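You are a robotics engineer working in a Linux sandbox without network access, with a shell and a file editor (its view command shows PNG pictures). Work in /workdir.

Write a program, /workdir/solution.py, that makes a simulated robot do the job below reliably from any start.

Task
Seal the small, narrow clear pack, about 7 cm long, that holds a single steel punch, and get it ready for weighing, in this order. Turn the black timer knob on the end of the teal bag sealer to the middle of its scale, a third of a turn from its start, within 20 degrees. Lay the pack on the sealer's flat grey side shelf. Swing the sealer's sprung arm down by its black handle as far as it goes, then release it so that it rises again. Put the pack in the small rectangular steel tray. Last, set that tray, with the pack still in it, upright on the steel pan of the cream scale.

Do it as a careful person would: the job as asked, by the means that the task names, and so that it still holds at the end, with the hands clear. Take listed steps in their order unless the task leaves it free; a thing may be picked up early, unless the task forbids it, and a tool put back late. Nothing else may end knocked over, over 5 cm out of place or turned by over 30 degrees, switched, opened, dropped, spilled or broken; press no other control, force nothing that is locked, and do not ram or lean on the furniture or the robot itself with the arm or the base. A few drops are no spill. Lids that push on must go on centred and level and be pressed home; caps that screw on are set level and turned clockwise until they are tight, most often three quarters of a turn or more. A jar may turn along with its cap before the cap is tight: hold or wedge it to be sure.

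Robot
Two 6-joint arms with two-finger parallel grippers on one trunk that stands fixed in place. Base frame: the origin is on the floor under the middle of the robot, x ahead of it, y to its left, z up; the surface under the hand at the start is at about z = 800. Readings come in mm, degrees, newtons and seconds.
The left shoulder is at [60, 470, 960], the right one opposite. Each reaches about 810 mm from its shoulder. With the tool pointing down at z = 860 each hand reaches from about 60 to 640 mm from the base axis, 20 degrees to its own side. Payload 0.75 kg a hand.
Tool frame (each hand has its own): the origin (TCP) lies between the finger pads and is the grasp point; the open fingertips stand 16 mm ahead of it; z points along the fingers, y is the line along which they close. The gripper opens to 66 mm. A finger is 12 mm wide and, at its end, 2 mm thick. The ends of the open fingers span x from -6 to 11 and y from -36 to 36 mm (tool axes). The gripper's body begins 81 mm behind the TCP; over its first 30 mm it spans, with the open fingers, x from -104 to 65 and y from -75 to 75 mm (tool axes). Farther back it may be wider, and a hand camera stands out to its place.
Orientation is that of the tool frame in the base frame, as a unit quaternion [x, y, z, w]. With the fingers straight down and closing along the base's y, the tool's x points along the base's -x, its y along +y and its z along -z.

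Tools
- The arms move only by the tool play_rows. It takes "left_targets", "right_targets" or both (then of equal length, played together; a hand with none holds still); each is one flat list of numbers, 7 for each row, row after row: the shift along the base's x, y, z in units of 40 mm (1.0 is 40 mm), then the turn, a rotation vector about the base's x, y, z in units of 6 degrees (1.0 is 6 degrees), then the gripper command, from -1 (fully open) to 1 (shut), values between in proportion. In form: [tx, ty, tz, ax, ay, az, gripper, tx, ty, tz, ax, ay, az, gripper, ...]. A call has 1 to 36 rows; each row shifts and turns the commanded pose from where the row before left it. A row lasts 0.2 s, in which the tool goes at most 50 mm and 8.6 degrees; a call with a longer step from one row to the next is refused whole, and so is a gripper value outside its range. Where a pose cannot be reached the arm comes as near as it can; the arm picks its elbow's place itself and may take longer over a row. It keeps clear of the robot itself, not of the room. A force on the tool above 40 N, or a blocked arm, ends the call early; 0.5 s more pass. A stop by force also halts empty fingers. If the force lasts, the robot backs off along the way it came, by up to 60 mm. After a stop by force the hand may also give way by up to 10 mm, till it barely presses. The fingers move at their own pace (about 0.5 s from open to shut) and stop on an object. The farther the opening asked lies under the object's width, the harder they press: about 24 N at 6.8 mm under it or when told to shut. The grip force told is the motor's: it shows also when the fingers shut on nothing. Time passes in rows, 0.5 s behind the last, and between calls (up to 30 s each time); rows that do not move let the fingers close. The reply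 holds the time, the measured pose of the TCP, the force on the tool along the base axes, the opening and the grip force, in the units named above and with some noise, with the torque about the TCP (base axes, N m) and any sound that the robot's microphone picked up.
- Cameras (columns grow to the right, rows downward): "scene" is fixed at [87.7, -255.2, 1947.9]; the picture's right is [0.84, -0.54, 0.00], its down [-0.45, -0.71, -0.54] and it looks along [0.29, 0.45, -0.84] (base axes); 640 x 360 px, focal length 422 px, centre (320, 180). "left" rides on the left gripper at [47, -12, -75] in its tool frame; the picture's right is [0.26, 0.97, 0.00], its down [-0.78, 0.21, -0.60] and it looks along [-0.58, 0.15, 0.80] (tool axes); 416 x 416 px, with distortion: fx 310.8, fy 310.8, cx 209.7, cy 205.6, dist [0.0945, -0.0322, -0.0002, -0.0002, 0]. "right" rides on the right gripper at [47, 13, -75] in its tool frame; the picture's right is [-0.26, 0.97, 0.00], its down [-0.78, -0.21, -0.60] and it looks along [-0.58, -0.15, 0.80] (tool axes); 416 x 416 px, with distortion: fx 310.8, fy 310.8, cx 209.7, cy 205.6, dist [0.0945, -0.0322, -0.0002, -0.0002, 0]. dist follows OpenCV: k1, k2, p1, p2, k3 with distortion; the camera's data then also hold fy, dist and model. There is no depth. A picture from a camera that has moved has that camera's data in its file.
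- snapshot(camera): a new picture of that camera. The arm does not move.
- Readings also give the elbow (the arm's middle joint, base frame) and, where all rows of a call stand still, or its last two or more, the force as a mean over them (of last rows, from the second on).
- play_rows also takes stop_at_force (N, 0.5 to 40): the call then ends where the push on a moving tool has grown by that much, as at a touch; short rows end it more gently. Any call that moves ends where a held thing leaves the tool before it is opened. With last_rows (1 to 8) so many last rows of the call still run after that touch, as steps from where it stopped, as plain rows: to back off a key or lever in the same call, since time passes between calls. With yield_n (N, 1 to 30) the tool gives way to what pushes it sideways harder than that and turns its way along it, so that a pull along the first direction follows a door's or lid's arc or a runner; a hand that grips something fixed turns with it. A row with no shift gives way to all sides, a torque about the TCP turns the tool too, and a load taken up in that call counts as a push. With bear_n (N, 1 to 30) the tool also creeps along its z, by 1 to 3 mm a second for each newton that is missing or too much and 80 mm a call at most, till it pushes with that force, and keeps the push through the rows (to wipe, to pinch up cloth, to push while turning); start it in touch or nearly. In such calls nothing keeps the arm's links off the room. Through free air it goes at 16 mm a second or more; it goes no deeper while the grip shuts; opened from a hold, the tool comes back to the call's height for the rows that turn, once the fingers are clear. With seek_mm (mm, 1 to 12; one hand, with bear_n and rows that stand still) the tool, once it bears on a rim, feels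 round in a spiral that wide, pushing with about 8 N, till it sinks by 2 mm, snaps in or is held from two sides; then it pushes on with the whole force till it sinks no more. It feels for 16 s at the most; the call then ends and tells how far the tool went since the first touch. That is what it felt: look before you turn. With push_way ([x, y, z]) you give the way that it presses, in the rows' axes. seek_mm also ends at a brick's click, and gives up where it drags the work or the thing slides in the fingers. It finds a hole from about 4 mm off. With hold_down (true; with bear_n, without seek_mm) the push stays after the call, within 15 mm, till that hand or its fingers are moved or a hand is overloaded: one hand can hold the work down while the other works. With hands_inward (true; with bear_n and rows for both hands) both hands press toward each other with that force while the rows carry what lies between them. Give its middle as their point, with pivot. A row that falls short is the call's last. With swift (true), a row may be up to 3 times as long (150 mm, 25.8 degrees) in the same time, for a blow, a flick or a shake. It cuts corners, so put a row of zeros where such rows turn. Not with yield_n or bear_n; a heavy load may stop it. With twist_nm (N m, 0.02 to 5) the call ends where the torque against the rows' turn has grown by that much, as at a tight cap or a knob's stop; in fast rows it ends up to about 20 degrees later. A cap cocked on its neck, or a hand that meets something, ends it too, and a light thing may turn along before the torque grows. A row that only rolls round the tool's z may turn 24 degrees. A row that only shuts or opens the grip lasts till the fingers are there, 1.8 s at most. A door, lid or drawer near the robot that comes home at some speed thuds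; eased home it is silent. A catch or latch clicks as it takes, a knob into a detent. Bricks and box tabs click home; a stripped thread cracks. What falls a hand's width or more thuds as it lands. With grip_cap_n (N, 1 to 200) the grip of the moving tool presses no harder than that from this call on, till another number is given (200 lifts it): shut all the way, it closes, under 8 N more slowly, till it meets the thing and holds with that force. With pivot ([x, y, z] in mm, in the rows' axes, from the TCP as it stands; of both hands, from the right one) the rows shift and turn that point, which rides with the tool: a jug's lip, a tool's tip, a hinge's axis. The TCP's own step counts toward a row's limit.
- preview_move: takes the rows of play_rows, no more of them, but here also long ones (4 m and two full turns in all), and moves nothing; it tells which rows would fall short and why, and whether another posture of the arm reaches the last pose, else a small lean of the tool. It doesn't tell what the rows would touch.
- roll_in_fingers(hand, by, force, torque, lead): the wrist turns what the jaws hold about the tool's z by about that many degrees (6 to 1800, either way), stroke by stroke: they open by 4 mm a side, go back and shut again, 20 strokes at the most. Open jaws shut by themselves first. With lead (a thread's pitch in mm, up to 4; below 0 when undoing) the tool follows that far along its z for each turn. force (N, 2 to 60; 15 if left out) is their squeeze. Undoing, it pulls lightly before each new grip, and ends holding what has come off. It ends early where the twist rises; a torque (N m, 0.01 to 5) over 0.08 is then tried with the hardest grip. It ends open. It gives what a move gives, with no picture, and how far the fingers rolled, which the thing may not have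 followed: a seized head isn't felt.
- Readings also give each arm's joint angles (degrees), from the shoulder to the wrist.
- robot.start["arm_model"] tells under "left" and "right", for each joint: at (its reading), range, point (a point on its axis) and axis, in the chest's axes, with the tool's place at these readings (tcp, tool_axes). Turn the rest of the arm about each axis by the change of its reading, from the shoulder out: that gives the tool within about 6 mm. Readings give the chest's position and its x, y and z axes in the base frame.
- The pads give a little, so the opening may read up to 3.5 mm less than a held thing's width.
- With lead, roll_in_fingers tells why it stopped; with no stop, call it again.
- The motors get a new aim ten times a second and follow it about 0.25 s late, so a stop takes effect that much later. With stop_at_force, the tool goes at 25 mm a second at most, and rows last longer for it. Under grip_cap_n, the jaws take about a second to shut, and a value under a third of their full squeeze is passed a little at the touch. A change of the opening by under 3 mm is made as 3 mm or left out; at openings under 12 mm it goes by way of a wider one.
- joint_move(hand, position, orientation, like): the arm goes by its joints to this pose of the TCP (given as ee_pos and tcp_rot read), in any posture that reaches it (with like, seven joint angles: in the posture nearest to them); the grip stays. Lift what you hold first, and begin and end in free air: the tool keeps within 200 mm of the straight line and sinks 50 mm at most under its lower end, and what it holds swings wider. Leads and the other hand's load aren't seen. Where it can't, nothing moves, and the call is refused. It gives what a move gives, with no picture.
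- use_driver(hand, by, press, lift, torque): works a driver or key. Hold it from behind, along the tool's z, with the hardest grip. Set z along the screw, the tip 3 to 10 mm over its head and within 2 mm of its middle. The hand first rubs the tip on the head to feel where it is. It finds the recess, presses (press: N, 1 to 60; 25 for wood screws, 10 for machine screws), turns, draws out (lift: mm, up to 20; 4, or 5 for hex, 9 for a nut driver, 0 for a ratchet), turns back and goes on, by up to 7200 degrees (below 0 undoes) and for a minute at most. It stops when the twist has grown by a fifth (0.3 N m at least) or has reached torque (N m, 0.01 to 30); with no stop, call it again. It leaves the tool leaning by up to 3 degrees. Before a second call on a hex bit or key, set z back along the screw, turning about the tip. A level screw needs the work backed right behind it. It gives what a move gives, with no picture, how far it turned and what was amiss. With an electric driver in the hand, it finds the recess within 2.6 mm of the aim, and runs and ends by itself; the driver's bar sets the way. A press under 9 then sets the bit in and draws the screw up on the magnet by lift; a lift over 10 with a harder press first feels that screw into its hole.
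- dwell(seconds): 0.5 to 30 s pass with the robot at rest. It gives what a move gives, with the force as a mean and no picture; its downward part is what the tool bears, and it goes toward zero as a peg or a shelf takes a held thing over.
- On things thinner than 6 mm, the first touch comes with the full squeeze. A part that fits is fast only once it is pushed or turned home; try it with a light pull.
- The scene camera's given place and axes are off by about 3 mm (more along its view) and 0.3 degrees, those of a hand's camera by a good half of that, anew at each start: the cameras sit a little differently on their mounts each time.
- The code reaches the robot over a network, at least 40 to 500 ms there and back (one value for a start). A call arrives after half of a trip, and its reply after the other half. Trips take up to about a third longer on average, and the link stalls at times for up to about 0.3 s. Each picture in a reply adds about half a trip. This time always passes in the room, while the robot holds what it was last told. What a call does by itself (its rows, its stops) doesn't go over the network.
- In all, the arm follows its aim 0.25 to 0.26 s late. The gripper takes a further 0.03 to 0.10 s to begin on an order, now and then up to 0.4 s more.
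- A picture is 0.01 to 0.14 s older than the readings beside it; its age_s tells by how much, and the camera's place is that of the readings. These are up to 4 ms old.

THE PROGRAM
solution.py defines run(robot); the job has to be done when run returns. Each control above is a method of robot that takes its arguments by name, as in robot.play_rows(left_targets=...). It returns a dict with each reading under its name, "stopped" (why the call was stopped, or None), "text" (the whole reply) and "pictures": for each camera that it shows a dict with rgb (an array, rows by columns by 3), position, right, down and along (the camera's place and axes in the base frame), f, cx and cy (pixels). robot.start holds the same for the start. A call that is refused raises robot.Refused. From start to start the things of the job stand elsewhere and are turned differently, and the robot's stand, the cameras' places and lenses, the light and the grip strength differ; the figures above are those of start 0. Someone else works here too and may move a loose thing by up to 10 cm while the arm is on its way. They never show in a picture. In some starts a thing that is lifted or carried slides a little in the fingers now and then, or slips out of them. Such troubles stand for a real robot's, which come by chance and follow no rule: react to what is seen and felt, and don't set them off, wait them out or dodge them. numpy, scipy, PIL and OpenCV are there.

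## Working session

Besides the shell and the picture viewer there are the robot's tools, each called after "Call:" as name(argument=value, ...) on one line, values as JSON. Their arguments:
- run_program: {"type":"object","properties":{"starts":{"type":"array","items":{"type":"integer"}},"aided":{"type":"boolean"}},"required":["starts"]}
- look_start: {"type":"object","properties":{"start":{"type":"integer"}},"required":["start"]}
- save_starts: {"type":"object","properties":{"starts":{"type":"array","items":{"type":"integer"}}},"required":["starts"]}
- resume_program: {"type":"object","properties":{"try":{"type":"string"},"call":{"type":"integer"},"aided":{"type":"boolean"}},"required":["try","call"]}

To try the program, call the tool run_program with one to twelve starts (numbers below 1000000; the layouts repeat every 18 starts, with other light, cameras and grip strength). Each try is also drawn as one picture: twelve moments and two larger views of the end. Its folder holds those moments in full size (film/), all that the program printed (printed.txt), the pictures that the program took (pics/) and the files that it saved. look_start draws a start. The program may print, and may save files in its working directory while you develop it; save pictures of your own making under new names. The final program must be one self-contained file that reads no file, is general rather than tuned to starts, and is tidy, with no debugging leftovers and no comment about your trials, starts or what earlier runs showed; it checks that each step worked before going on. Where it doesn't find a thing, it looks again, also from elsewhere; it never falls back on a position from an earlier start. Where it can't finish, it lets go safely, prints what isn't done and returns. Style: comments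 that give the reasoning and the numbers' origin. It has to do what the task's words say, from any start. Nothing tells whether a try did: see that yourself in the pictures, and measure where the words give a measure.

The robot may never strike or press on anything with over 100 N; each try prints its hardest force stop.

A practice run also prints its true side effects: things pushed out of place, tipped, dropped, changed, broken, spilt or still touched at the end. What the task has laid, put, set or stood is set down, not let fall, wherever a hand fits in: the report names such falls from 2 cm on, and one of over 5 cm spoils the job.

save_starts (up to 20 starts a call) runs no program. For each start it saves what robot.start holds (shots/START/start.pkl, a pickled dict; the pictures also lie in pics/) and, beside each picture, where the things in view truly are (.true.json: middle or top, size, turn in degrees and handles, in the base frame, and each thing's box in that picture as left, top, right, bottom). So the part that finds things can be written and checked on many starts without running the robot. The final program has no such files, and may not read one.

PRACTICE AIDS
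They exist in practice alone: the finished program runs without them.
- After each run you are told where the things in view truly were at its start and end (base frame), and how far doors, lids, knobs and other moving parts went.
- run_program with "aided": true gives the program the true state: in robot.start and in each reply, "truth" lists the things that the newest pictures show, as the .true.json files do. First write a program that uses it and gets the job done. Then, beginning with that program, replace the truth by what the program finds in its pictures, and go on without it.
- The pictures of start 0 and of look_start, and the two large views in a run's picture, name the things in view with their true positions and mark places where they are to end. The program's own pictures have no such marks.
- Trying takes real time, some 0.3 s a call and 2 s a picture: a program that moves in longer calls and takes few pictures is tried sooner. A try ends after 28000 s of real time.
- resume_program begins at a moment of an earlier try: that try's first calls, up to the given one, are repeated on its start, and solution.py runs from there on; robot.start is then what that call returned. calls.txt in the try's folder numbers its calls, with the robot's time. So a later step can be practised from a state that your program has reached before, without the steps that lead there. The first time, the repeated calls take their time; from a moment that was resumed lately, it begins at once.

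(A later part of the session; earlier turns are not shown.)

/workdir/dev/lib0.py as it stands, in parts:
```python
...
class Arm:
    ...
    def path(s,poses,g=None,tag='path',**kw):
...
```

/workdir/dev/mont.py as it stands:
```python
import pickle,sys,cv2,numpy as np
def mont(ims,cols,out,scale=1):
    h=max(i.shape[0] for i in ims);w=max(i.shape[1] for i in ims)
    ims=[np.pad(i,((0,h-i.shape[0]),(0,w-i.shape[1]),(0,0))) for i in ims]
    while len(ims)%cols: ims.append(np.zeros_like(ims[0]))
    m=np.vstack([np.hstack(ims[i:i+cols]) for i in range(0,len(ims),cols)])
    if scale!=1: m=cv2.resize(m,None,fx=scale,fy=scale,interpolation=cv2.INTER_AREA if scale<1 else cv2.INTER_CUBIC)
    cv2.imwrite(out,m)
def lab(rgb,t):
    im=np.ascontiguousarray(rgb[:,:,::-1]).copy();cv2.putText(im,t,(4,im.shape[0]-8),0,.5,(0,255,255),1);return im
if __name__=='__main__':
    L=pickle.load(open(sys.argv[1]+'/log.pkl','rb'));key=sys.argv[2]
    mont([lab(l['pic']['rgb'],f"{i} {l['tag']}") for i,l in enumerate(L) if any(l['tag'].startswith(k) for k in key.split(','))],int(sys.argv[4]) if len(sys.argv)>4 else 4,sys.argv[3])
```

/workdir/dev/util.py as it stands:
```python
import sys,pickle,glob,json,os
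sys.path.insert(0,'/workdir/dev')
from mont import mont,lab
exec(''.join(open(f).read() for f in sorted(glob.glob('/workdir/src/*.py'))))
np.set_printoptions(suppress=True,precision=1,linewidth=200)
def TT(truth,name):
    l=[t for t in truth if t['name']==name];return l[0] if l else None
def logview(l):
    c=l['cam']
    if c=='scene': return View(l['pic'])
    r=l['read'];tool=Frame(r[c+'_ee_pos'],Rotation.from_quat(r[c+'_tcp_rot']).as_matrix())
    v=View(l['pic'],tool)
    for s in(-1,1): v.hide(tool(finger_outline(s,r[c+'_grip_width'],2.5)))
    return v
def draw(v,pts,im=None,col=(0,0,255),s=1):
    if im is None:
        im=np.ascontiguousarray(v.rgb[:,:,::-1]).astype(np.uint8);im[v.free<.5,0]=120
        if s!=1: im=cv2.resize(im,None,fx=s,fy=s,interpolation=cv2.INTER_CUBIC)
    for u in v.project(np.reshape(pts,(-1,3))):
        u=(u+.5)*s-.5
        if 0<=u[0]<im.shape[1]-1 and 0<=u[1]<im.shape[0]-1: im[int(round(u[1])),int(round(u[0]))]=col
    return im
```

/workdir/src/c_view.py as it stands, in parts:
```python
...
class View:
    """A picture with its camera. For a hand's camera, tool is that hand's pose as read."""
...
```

View /workdir/pics/a.png

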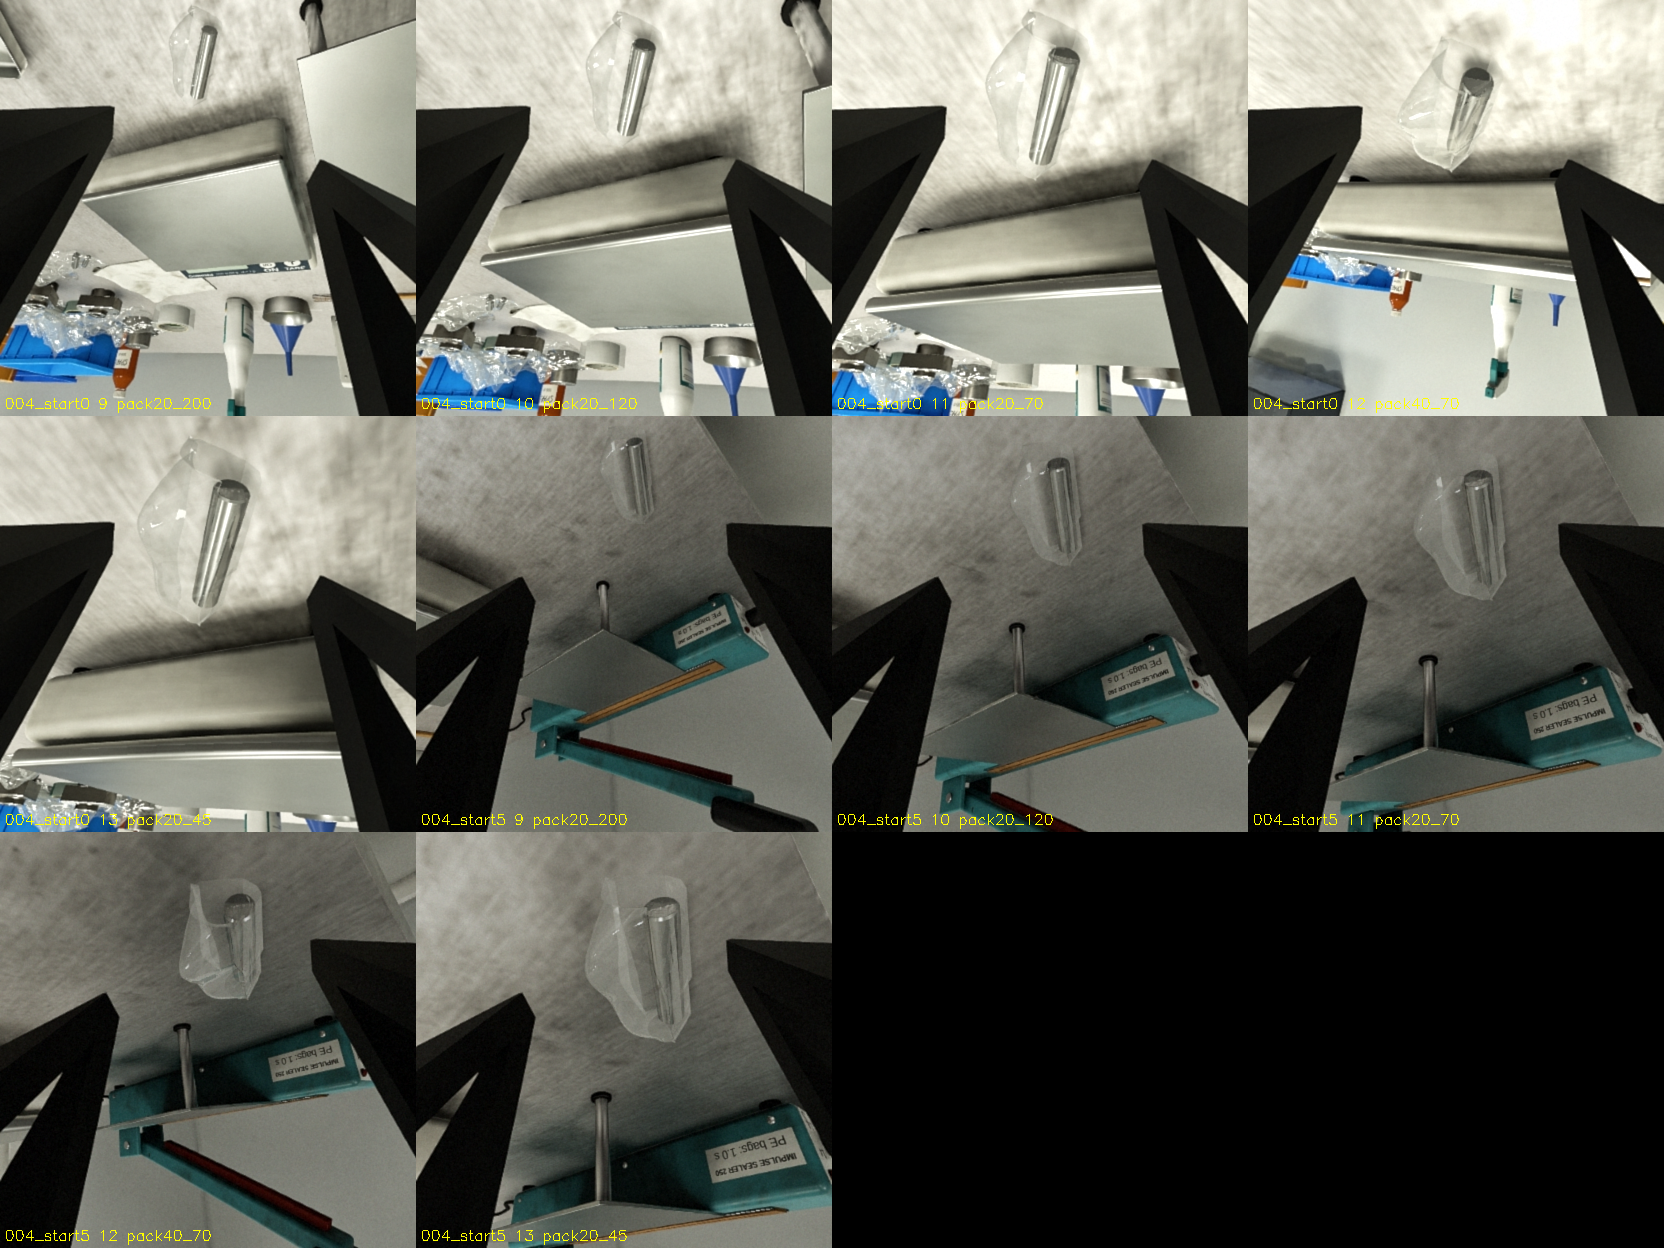

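View /workdir/pics/b.png

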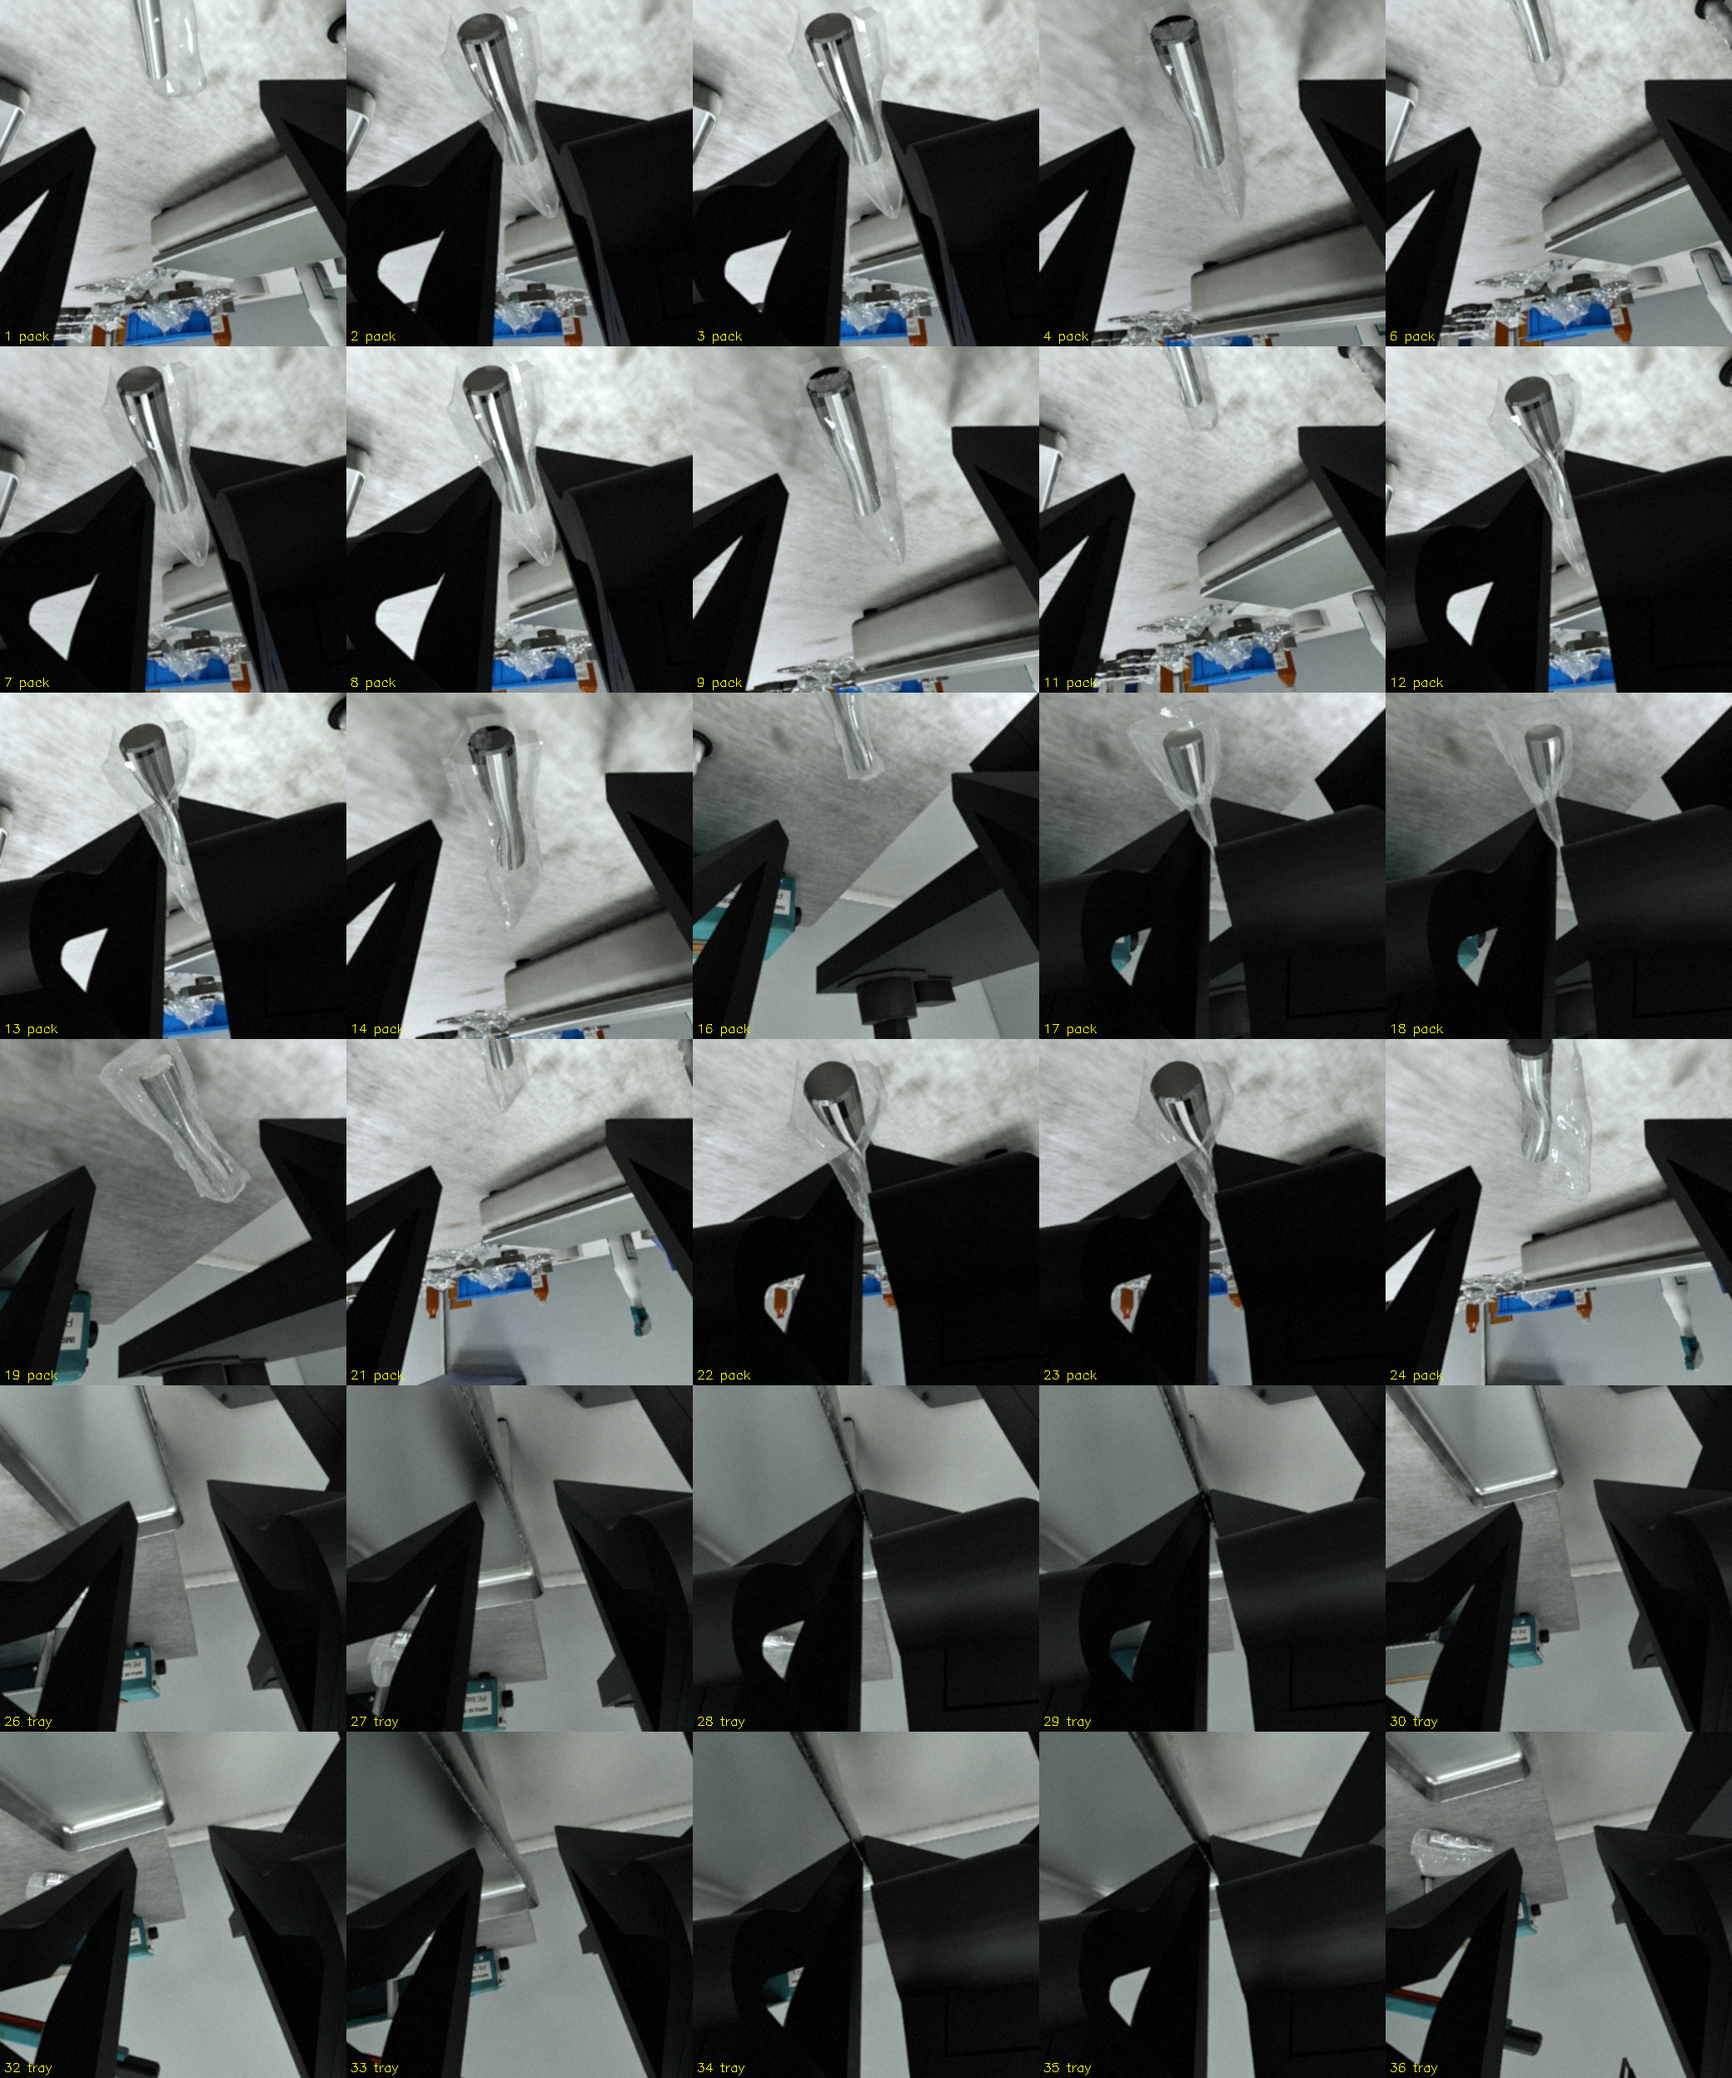

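```bash
cd /workdir && python3 - <<'E'
import sys;sys.path.insert(0,'dev')
from util import *
for s in range(36):
    d=pickle.load(open(f'shots/{s}/start.pkl','rb'))
    p=d['pictures']['scene']
    print(s,np.array(p['position']),round(p['f']),d['left_ee_pos'],d['right_ee_pos'],d['chest position'])
# wall position: baseboard in start 1 and 11
def hit(v,px,z):
    r=v.eye.axes@np.r_[(np.array(px)-v.centre)/v.focal,1];return v.eye.origin+r*(z-v.eye.origin[2])/r[2]
v=View(pickle.load(open('shots/4/start.pkl','rb'))['pictures']['scene']);print(hit(v,(60,170),0),hit(v,(350,30),0))
v=View(pickle.load(open('shots/0/start.pkl','rb'))['pictures']['scene']);print(hit(v,(40,172),0),hit(v,(380,42),0))
E
cat runs/007_start2/printed.txt | cut -c1-230 | head -80
```

```text
0 [  87.7 -255.2 1947.9] 422 [259.2, 401.4, 1223.4] [300.1, -470.6, 1158.5] [-0.1, 0.2, 959.8]
1 [ 176.  -195.  1977.8] 494 [291.9, 201.2, 1201.6] [300.5, -469.6, 1158.1] [-0.0, -0.1, 960.1]
2 [ 420.8 -392.9 1961.3] 444 [293.9, 198.4, 1201.4] [300.5, -469.7, 1158.5] [0.0, 0.1, 960.0]
3 [  61.4  -19.4 1954.8] 399 [300.5, 469.7, 1158.1] [300.6, -470.4, 1158.2] [0.2, 0.0, 960.0]
4 [  23.3 -322.7 1921.5] 494 [250.9, 146.7, 1201.0] [300.4, -470.1, 1158.7] [-0.1, -0.1, 960.0]
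5 [ 294.6 -189.3 2001.1] 453 [282.0, 215.5, 1201.5] [300.3, -470.4, 1158.6] [0.1, -0.1, 960.2]
6 [ 299.2 -143.6 2000.5] 494 [291.9, 201.8, 1201.2] [300.6, -469.9, 1158.4] [-0.2, 0.1, 960.2]
7 [ 572.8 -300.7 1963.7] 376 [259.0, 132.0, 1199.8] [300.2, -470.3, 1158.0] [0.0, -0.1, 960.0]
8 [ 414.7  187.  1998.8] 494 [300.0, 470.1, 1158.0] [300.4, -470.3, 1158.2] [0.0, -0.1, 960.1]
9 [  71.6 -220.7 1951.3] 338 [275.8, 314.7, 1201.9] [300.4, -470.0, 1158.5] [-0.0, 0.0, 960.0]
10 [ 374.3 -119.2 2022.2] 425 [234.0, 347.4, 1202.2] [300.1, -470.0, 1158.3] [-0.1, -0.1, 960.0]
11 [ 114.1  381.4 2017.7] 486 [300.7, 470.1, 1197.5] [255.8, -137.3, 1200.7] [0.1, -0.1, 959.9]
12 [ 562.8 -158.9 2000.4] 398 [284.6, 307.3, 1202.1] [300.4, -470.1, 1158.3] [0.1, 0.1, 960.2]
13 [ 372.9 -141.3 2020.6] 435 [287.3, 304.5, 1201.9] [300.8, -469.8, 1158.4] [0.1, 0.1, 960.0]
14 [ 241.7  258.9 1980.3] 494 [300.5, 469.9, 1158.2] [300.7, -470.2, 1158.5] [0.1, 0.1, 959.8]
15 [ 483.4 -352.9 1949.4] 410 [308.7, 282.8, 1201.9] [300.6, -470.0, 1158.4] [0.0, -0.1, 959.9]
16 [  88.  -131.7 1961.7] 423 [288.0, 206.6, 1201.1] [300.9, -470.6, 1158.0] [0.0, -0.1, 959.9]
17 [ 548.4   75.3 1976.3] 466 [243.9, 340.2, 1202.3] [300.6, -470.1, 1158.4] [0.0, -0.0, 960.0]
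18 [ 548.9 -125.7 2007.3] 395 [269.7, 320.6, 1201.8] [300.1, -470.5, 1158.6] [-0.1, 0.1, 959.9]
19 [ 225.9 -239.1 1982.7] 494 [258.6, 132.3, 1200.5] [300.6, -469.5, 1158.2] [-0.1, -0.0, 959.9]
20 [ 546.3    0.5 1991.5] 326 [300.3, 470.3, 1158.1] [300.4, -469.5, 1158.6] [-0.0, -0.1, 960.0]
21 [ 276.5 -422.3 1943.7] 479 [293.2, 198.4, 1200.9] [300.8, -470.3, 1157.9] [0.2, 0.1, 959.9]
22 [ 278.4 -288.7 1979.5] 494 [285.5, 210.6, 1201.1] [300.3, -470.0, 1158.5] [0.0, -0.2, 960.1]
23 [ 119.6 -364.9 1947.3] 431 [301.0, 188.0, 1200.6] [300.5, -470.2, 1158.6] [-0.0, 0.0, 959.9]
24 [ 424.1 -315.4 1981.9] 453 [257.9, 133.6, 1200.8] [300.5, -470.0, 1158.0] [-0.1, -0.0, 960.1]
25 [ 401.1 -396.3 1960.5] 435 [255.6, 138.4, 1200.6] [300.3, -470.3, 1158.2] [-0.0, 0.1, 960.0]
26 [ 481.5 -288.1 1962.3] 369 [300.3, 470.0, 1157.9] [300.4, -470.1, 1158.0] [0.0, -0.2, 959.9]
27 [ 619.  -309.5 1951.8] 395 [275.3, 391.0, 1201.9] [300.5, -470.0, 1158.7] [0.0, -0.0, 960.0]
28 [ 638.1 -208.3 1974.2] 385 [266.5, 410.9, 1202.1] [300.2, -470.2, 1158.1] [0.2, -0.0, 959.9]
29 [ 345.8  103.  2039.7] 494 [300.5, 470.2, 1157.9] [300.7, -469.5, 1158.0] [-0.2, 0.1, 959.9]
30 [ 271.8 -107.3 2015.7] 456 [281.5, 310.2, 1201.7] [300.6, -470.1, 1158.4] [-0.1, 0.0, 960.1]
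31 [ 595.6 -144.5 1996.7] 388 [284.1, 307.7, 1225.3] [300.9, -469.7, 1158.3] [0.1, -0.1, 959.9]
32 [ -43.  -203.  1919.6] 426 [250.7, 147.4, 1201.1] [300.7, -470.3, 1158.4] [-0.0, -0.0, 960.0]
33 [ 260.5 -170.  1994.9] 472 [272.0, 227.3, 1201.5] [300.5, -470.2, 1158.4] [-0.1, -0.1, 959.8]
34 [ 372.  -140.4 1991.8] 445 [266.1, 234.0, 1201.8] [300.6, -470.4, 1157.9] [0.1, -0.1, 960.0]
35 [ 478.  -326.1 1954.5] 425 [251.2, 334.8, 1202.3] [300.6, -469.9, 1158.2] [0.0, 0.2, 960.0]
[-118.8 1444.4    0. ] [1569.4 1329.8   -0. ]
[-525.  1666.1    0. ] [1709.9 1516.5    0. ]
   1.8 l jump           p [ 254.2  469.2 1197.1] err [ 4.2 -0.8 -2.9] [ 0.   1.  -0.2] f [10.  -0.5 12.4] t [-0.06, 0.41, 0.0] w 66.1 q [  0.2 -24.1  86.6   0.  118.6   0. ]  []
   3.5 r jump           p [ 299.5 -251.4 1050.4] err [-0.5 -1.4  0.4] [ 0.   0.2 -0.1] f [ 0.4 -0.5  6.7] t [-0.2, 0.32, 0.01] w 66.1 q [ 43.7 -12.8 106.4  -2.3  76.9  14.1]  []
PACK 20 200 14
{'name': 'wrapped punch', 'centre': [402.0, -23.0, 808.0], 'size': [31.0, 74.0, 24.0], 'yaw': -119.0, 'tilt': 47, 'foot_top_z': [785.0, 830.0]}
   6.9 r line           p [393.5 -20.2 892. ] err [-1.  -1.3 -9.5] [-0.5  1.   0.4] f [-11.6 -22.1  -1.2] t [0.37, -0.03, 0.16] w 66.1 q [ 60.3  47.   50.8 -19.6  83.1  91.2]  []
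   8.1 r line           p [401.6 -22.3 850.5] err [-0.4  0.7 -2.5] [-0.2  0.5  0.3] f [1.7 2.5 4.6] t [-0.25, 0.23, -0.13] w 66.1 q [ 59.5  49.5  54.2 -20.2  77.   92.8]  []
   9.2 r line           p [401.3 -23.7 835.1] err [-0.7 -0.7 -2.9] [-0.2  0.5  0.3] f [1.1 3.8 6.1] t [-0.29, 0.21, -0.14] w 66.1 q [ 59.5  50.3  55.7 -20.4  74.8  93.7]  []
  11.1 r touch          p [399.7 -26.6 818.1] err [0. 0. 0.] [0. 0. 0.] f [ -9.9 -15.1  -0.8] t [0.33, -0.2, 0.14] w 66.1 q [ 59.6  51.4  56.9 -20.8  73.3  94.6] stopped in row 6 (right hand): the force on the tool changed by as m
  11.9 r line           p [398.9 -27.6 818.4] err [-0.8 -1.  -3.7] [-0.3  0.2 -0.2] f [-5.6 -9.9 -1.3] t [0.38, -0.15, 0.11] w 66.1 q [ 59.6  51.4  56.9 -20.8  73.8  94.5]  []
  13.2 r grip           p [399.2 -26.8 822.2] err [-0.5 -0.2  0.1] [-0.3  0.2 -0.3] f [ -9.3 -15.7  -0.5] t [0.37, -0.16, 0.08] w 13.3 q [ 59.6  51.4  56.1 -20.7  74.6  94.4]  []
4.3 chest axes: [[1.0, 0.0, 0.0], [0.0, 1.0, 0.0], [0.0, 0.0, 1.0]]
  15.2 r line           p [398.3 -29.3 870.9] err [ -1.4  -2.7 -21.2] [-2.1  1.2 -0.4] f [ 1.7  2.  -9. ] t [0.31, -0.25, 0.11] w 13.3 q [ 59.6  49.4  50.5 -20.1  83.8  91.1]  []
{'name': 'wrapped punch', 'centre': [400.0, -26.0, 865.0], 'corners': [[435.0, -35.0, 859.0], [375.0, 3.0, 862.0], [362.0, -22.0, 869.0], [428.0, -52.0, 866.0]], 'top_z': 888.0}
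{'name': 'wrapped punch', 'centre': [399.0, -25.0, 868.0], 'corners': [[434.0, -35.0, 862.0], [375.0, 5.0, 865.0], [362.0, -21.0, 872.0], [427.0, -52.0, 869.0]], 'top_z': 891.0}
  23.2 r line           p [399.3 -24.2 845.9] err [-0.4  2.4  8.8] [0.5 0.1 0.1] f [1.8 2.8 5.1] t [-0.26, 0.29, -0.13] w 13.1 q [ 59.6  49.4  55.2 -20.2  76.4  93.2]  []
  25.5 r touch          p [400.2 -24.2 820.2] err [0. 0. 0.] [0. 0. 0.] f [-4.7 -9.1 -0.7] t [0.29, -0.13, 0.1] w 13.1 q [ 59.6  51.4  56.5 -20.8  73.3  94.6] stopped in row 7 (right hand): the force on the tool changed by as much
  27.1 r grip           p [400.  -24.5 820.6] err [-0.2 -0.3  0.4] [0. 0. 0.] f [ -7.2 -13.3  -1.7] t [0.37, -0.07, 0.11] w 66.1 q [ 59.6  51.4  56.4 -20.8  73.4  94.6]  []
{'name': 'wrapped punch', 'centre': [401.0, -22.0, 816.0], 'corners': [[436.0, -33.0, 809.0], [377.0, 9.0, 813.0], [364.0, -16.0, 820.0], [427.0, -50.0, 817.0]], 'top_z': 839.0}
  29.0 r line           p [399.1 -26.3 903.7] err [ -0.6   0.3 -18.4] [-1.2  0.9 -0. ] f [ 1.4  2.2 -7.6] t [0.22, -0.22, 0.09] w 66.1 q [ 59.6  47.5  47.8 -19.8  86.7  89.4]  []
PACK 20 4 0
{'name': 'wrapped punch', 'centre': [401.0, -22.0, 816.0], 'corners': [[436.0, -33.0, 809.0], [377.0, 9.0, 813.0], [364.0, -16.0, 820.0], [428.0, -50.0, 817.0]], 'top_z': 839.0}
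  30.1 r line           p [396.3 -16.1 909.2] err [2.5 1.3 7.7] [0.5 0.1 0.4] f [-12.6 -22.1  -1.9] t [-0.04, 0.11, 0.02] w 66.1 q [ 60.3  47.9  45.8 -19.7  86.8  93.3]  []
  31.4 r line           p [401.4 -17.5 865.3] err [ 0.4  4.5 12.3] [ 1.1 -0.2  0.3] f [1.6 2.6 5.3] t [-0.27, 0.26, -0.11] w 66.1 q [ 59.8  49.5  51.3 -20.   79.4  95.6]  []
  32.4 r line           p [400.9 -18.4 850. ] err [-0.1  3.6 12. ] [ 1.  -0.3  0.2] f [1.4 2.5 5.6] t [-0.31, 0.25, -0.11] w 66.1 q [ 59.8  50.1  53.1 -20.2  77.2  96.6]  []
  34.8 r touch          p [401.3 -18.  818.8] err [0. 0. 0.] [0. 0. 0.] f [ 4.5 11.2  1.2] t [0.04, -0.02, 0.03] w 66.1 q [ 59.9  52.5  54.8 -20.8  73.4  98. ] stopped in row 8 (right hand): the force on the tool changed by as muc
  35.7 r line           p [399.9 -21.2 820. ] err [-1.4 -3.2 -2.8] [-1.   0.4 -0.4] f [ -7.9 -14.4  -2.1] t [0.29, -0.24, 0.12] w 66.1 q [ 59.9  52.5  54.6 -20.8  74.7  98. ]  []
  40.2 r grip           p [400.2 -20.  822.1] err [-1.1 -2.  -0.7] [-0.7  0.6 -0.4] f [-1.7 -3.   0.1] t [0.3, -0.03, 0.08] w 14.0 q [ 59.8  52.5  54.1 -20.5  74.9  97.7]  []
3.6 chest axes: [[1.0, 0.0, 0.0], [0.0, 1.0, 0.0], [0.0, 0.0, 1.0]]
  42.2 r line           p [400.4 -22.3 871.8] err [ -0.9  -4.3 -21. ] [-2.7  1.6 -0.4] f [ 0.8  1.8 -9. ] t [0.31, -0.2, 0.11] w 14.0 q [ 59.7  50.8  47.6 -20.   84.6  94. ]  []
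{'name': 'wrapped punch', 'centre': [404.0, -21.0, 866.0], 'corners': [[438.0, -33.0, 859.0], [382.0, 11.0, 863.0], [366.0, -14.0, 869.0], [429.0, -50.0, 866.0]], 'top_z': 889.0}
{'name': 'wrapped punch', 'centre': [404.0, -21.0, 869.0], 'corners': [[439.0, -32.0, 863.0], [382.0, 11.0, 866.0], [367.0, -13.0, 872.0], [430.0, -49.0, 874.0]], 'top_z': 892.0}
  50.1 r line           p [402.6 -17.9 848.5] err [ 1.3  0.1 10.7] [ 0.   0.2 -0.4] f [1.  3.5 4.5] t [-0.26, 0.32, -0.11] w 14.0 q [ 59.7  50.6  52.4 -20.2  77.4  96.6]  []
  52.5 r touch          p [403.1 -18.3 820.9] err [0. 0. 0.] [0. 0. 0.] f [ -7.6 -12.9  -0.6] t [0.3, -0.17, 0.14] w 14.0 q [ 59.7  52.3  54.8 -21.   73.4  98.3] stopped in row 7 (right hand): the force on the tool changed by as m
  54.1 r grip           p [403.  -18.4 821.3] err [-0.1 -0.1  0.4] [-0.1  0.  -0. ] f [ -8.8 -15.2  -0.6] t [0.37, -0.11, 0.11] w 65.7 q [ 59.8  52.3  54.7 -21.   73.5  98.3]  []
{'name': 'wrapped punch', 'centre': [406.0, -16.0, 816.0], 'corners': [[441.0, -29.0, 809.0], [383.0, 16.0, 812.0], [369.0, -9.0, 820.0], [432.0, -45.0, 817.0]], 'top_z': 839.0}
  56.0 r line           p [402.2 -18.6 904.6] err [  0.9  -0.6 -18.2] [-1.4  1.  -0.2] f [ 1.   1.6 -8.1] t [0.27, -0.26, 0.05] w 65.7 q [ 59.7  49.2  44.3 -20.   87.6  93. ]  []
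PACK 20 10 0
{'name': 'wrapped punch', 'centre': [406.0, -16.0, 816.0], 'corners': [[441.0, -29.0, 809.0], [383.0, 16.0, 812.0], [369.0, -9.0, 820.0], [431.0, -45.0, 817.0]], 'top_z': 839.0}
  57.0 r line           p [401.6 -11.3 910.3] err [ 2.6 -0.1  8.8] [ 0.6 -0.3  0.3] f [-13.7 -25.   -3.5] t [0.25, -0.25, 0.17] w 65.7 q [ 60.1  51.   39.9 -19.8  90.   94.6]  []
  58.3 r line           p [407.8 -11.  863.6] err [ 1.8  5.  10.6] [ 0.9 -0.3  0.3] f [1.6 3.2 4.9] t [-0.26, 0.18, -0.12] w 65.7 q [ 59.6  53.1  44.7 -19.8  83.   96.5]  []
  59.4 r line           p [407.6 -11.4 848. ] err [ 1.6  4.6 10. ] [ 0.9 -0.2  0.2] f [1.6 2.8 5.3] t [-0.31, 0.21, -0.12] w 65.7 q [ 59.5  53.8  46.3 -19.9  80.8  97.2]  []
  61.7 r touch          p [406.8 -12.3 818.6] err [0. 0. 0.] [0. 0. 0.] f [4.1 8.2 2.4] t [-0.02, 0.01, 0.08] w 66.1 q [ 59.7  55.3  49.2 -20.6  76.6  98.7] stopped in row 8 (right hand): the force on the tool changed by as much a
  62.6 r line           p [406.7 -12.4 818.6] err [-0.1 -0.1 -4. ] [0. 0. 0.] f [ 8.3 16.3 -0.2] t [0.14, -0.15, 0.08] w 65.9 q [ 59.7  55.3  49.2 -20.5  76.6  98.6]  []
  67.4 r grip           p [406.1 -13.2 819.1] err [-0.7 -0.9 -3.5] [-0.2  0.4 -0.2] f [-1.5 -4.8 -0.1] t [0.1, 0.06, 0.02] w 5.6 q [ 59.6  55.3  49.2 -20.3  77.   98.5]  []
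10.7 chest axes: [[1.0, 0.0, 0.0], [0.0, 1.0, 0.0], [0.0, 0.0, 1.0]]
  69.5 r line           p [405.7 -14.3 871.8] err [ -1.1  -2.  -20.8] [-1.5  1.2 -0.2] f [ 0.2  2.3 -8.4] t [0.28, -0.28, 0.13] w 4.9 q [ 59.6  53.7  42.1 -19.8  86.7  95. ]  []
{'name': 'wrapped punch', 'centre': [410.0, -12.0, 869.0], 'corners': [[445.0, -23.0, 866.0], [389.0, 18.0, 867.0], [373.0, -6.0, 871.0], [435.0, -41.0, 874.0]], 'top_z': 893.0}
{'name': 'wrapped punch', 'centre': [411.0, -12.0, 873.0], 'corners': [[445.0, -21.0, 869.0], [390.0, 19.0, 870.0], [374.0, -6.0, 874.0], [436.0, -40.0, 877.0]], 'top_z': 896.0}
  77.5 r line           p [406.2 -12.5 841.1] err [-0.6 -0.2  3.5] [ 0.4  0.2 -0.2] f [ 6.8 10.9  2.4] t [-0.27, 0.26, -0.13] w 4.9 q [ 59.6  53.5  48.3 -19.9  79.   97.8]  []
  79.7 r touch          p [407.9 -10.8 819.2] err [0. 0. 0.] [0. 0. 0.] f [ 8.5 13.8 -0.3] t [0.32, -0.11, 0.06] w 4.9 q [ 59.6  54.9  50.  -20.5  75.3  99.1] stopped in row 7 (right hand): the force on the tool changed by as much
  81.5 r grip           p [407.9 -10.3 820.3] err [0.  0.5 1.1] [0.1 0.1 0. ] f [-3.8 -8.4  0.3] t [0.41, -0.11, 0.09] w 65.9 q [ 59.6  54.9  49.8 -20.4  75.5  99.1]  []
{'name': 'wrapped punch', 'centre': [410.0, -14.0, 818.0], 'corners': [[443.0, -31.0, 811.0], [392.0, 21.0, 819.0], [373.0, -2.0, 817.0], [429.0, -48.0, 818.0]], 'top_z': 840.0}
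  83.6 r line           p [406.9 -12.3 909.6] err [  0.1   0.  -13. ] [-2.1  1.4 -0.3] f [-1.5 -3.  -7.2] t [0.32, -0.19, 0.06] w 65.9 q [ 59.6  53.4  35.3 -19.7  92.9  93.1]  []
PACK 20 200 0
{'name': 'wrapped punch', 'centre': [410.0, -14.0, 818.0], 'corners': [[443.0, -31.0, 808.0], [392.0, 21.0, 819.0], [373.0, -2.0, 816.0], [429.0, -48.0, 818.0]], 'top_z': 840.0}
  90.3 r line           p [414.7 -20.9 911.3] err [-1.6 -1.1  9.8] [-1.2  1.1 -0.5] f [-21.8 -21.   -2.7] t [0.3, -0.17, -0.12] w 65.9 q [ 44.9  53.   35.8  19.9  93.2 -90.7]  []
  91.8 r line           p [410.6 -14.9 867. ] err [ 0.6 -0.9 14. ] [-1.   0.9 -0.3] f [3.2 1.9 5.1] t [-0.21, 0.26, 0.09] w 65.9 q [ 45.6  54.   42.3  19.9  85.6 -92.7]  []
  92.8 r line           p [410.3 -15.4 851.8] err [ 0.3 -1.4 13.8] [-1.   0.7 -0.4] f [3. 3. 6.] t [-0.29, 0.2, 0.1] w 65.9 q [ 45.6  54.6  44.2  19.9  83.3 -93.6]  []
  94.8 r touch          p [409.8 -15.9 827.6] err [0. 0. 0.] [0. 0. 0.] f [-2.  -1.7 -2.6] t [0.27, -0.29, -0.11] w 65.9 q [ 45.6  56.3  45.4  19.9  81.  -94.5] stopped in row 6 (right hand): the force on the tool changed by as mu
  95.6 r line           p [407.9 -17.4 829.9] err [-1.9 -1.5 -1.7] [-0.6  0.5 -0. ] f [-9.1 -8.  -4.9] t [0.29, -0.28, -0.13] w 65.9 q [ 45.6  56.3  45.   19.9  82.2 -94.2]  []
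  96.9 r grip           p [408.8 -16.7 833.5] err [-1.  -0.8  1.9] [-0.3  0.5  0.2] f [10.  10.2  0.1] t [-0.23, 0.25, 0.07] w 2.0 q [ 45.6  56.3  44.4  19.9  82.7 -94.1]  []
29.0 chest axes: [[1.0, 0.0, 0.0], [0.0, 1.0, 0.0], [0.0, 0.0, 1.0]]
  99.0 r line           p [408.1 -17.3 886.9] err [ -1.7  -1.4 -14.7] [-1.3  1.4  0.2] f [ 0.2 -0.1 -8.3] t [0.27, -0.23, -0.14] w 1.8 q [ 45.6  55.6  35.5  19.9  93.  -90.4]  []
{'name': 'wrapped punch', 'centre': [409.0, -14.0, 872.0], 'corners': [[441.0, -31.0, 863.0], [395.0, 20.0, 875.0], [374.0, 0.0, 871.0], [425.0, -48.0, 872.0]], 'top_z': 894.0}
{'name': 'wrapped punch', 'centre': [408.0, -14.0, 872.0], 'corners': [[437.0, -32.0, 865.0], [396.0, 22.0, 873.0], [374.0, 3.0, 875.0], [423.0, -48.0, 872.0]], 'top_z': 894.0}
 106.9 r line           p [409.  -16.4 848.7] err [-0.8 -0.5  2.1] [-0.4  0.3  0.1] f [11.8 12.7  0.8] t [-0.3, 0.25, 0.1] w 1.8 q [ 45.6  55.4  43.1  19.9  84.6 -93.4]  []
 109.0 r touch          p [409.5 -16.2 838.4] err [0. 0. 0.] [0. 0. 0.] f [-16.6 -16.8  -1.3] t [0.31, -0.2, -0.1] w 1.8 q [ 45.6  55.5  45.1  19.9  82.1 -94.3] stopped in row 7 (right hand): the force on the tool changed by as mu
 110.7 r grip           p [408.8 -16.8 838.2] err [-0.7 -0.6 -0.2] [-0.2  0.1 -0. ] f [-13.7 -14.5  -2. ] t [0.29, -0.3, -0.09] w 66.1 q [ 45.6  55.5  45.1  19.9  82.3 -94.3]  []
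{'name': 'wrapped punch', 'centre': [402.0, -23.0, 818.0], 'corners': [[439.0, -30.0, 811.0], [376.0, 6.0, 819.0], [363.0, -21.0, 816.0], [430.0, -50.0, 819.0]], 'top_z': 841.0}
 112.3 r line           p [409.9 -16.2 920.2] err [  0.1  -0.3 -11.4] [-0.8  0.6 -0.2] f [-8.7 -9.  -5.8] t [0.15, -0.27, -0.06] w 66.1 q [ 45.6  55.3  29.6  19.8  97.7 -88.6]  []
PACK 35 200 0
{'name': 'wrapped punch', 'centre': [402.0, -23.0, 818.0], 'corners': [[439.0, -30.0, 811.0], [376.0, 5.0, 819.0], [363.0, -21.0, 816.0], [430.0, -50.0, 819.0]], 'top_z': 841.0}
 119.0 r line           p [390.9 -15.7 902.8] err [1.8 1.  4.3] [-2.1  1.  -0. ] f [ -9.7 -23.6  -1.7] t [0.24, -0.13, 0.26] w 66.1 q [ 65.7  48.7  50.4 -35.1  85.6  95.5]  []
 120.3 r line           p [401.9 -19.6 862.4] err [-0.1  3.4  9.4] [-1.4  1.1 -0.3] f [0.2 2.8 5.3] t [-0.26, 0.18, -0.2] w 66.1 q [ 64.4  51.1  53.5 -35.2  80.   98.1]  []
 121.4 r line           p [402.8 -19.5 846.3] err [0.8 3.5 8.3] [-1.4  1.1 -0.3] f [1.4 3.1 5.7] t [-0.28, 0.2, -0.21] w 66.1 q [ 64.3  52.4  54.2 -35.4  78.4  99.2]  []
 123.7 r touch          p [402.  -22.1 818.1] err [0. 0. 0.] [0. 0. 0.] f [ -7.5 -16.8   0.2] t [0.3, -0.14, 0.19] w 66.1 q [ 64.3  54.4  55.9 -36.   75.7 101.3] stopped in row 8 (right hand): the force on the tool changed by as m
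 124.7 r line           p [401.9 -22.6 818.6] err [-0.1 -0.5 -3.5] [-0.3  0.1 -0.1] f [-0.8 -0.3 -2.4] t [0.32, -0.18, 0.25] w 66.1 q [ 64.3  54.4  55.8 -36.   76.  101.1]  []
 125.9 r grip           p [401.5 -23.7 820.5] err [-0.5 -1.6 -1.6] [-0.7  0.3 -0.2] f [0.4 1.3 0.1] t [-0.15, -0.04, -0.12] w 2.0 q [ 64.3  54.4  55.5 -35.9  76.7 100.7]  []
28.8 chest axes: [[1.0, 0.0, 0.0], [0.0, 1.0, 0.0], [0.0, 0.0, 1.0]]
 128.0 r line           p [401.  -25.4 871.4] err [ -1.   -3.3 -20.7] [-2.3  1.  -0.2] f [ 1.5  0.7 -8.9] t [0.29, -0.2, 0.2] w 2.0 q [ 64.3  51.3  51.5 -35.   84.   95.4]  []
```

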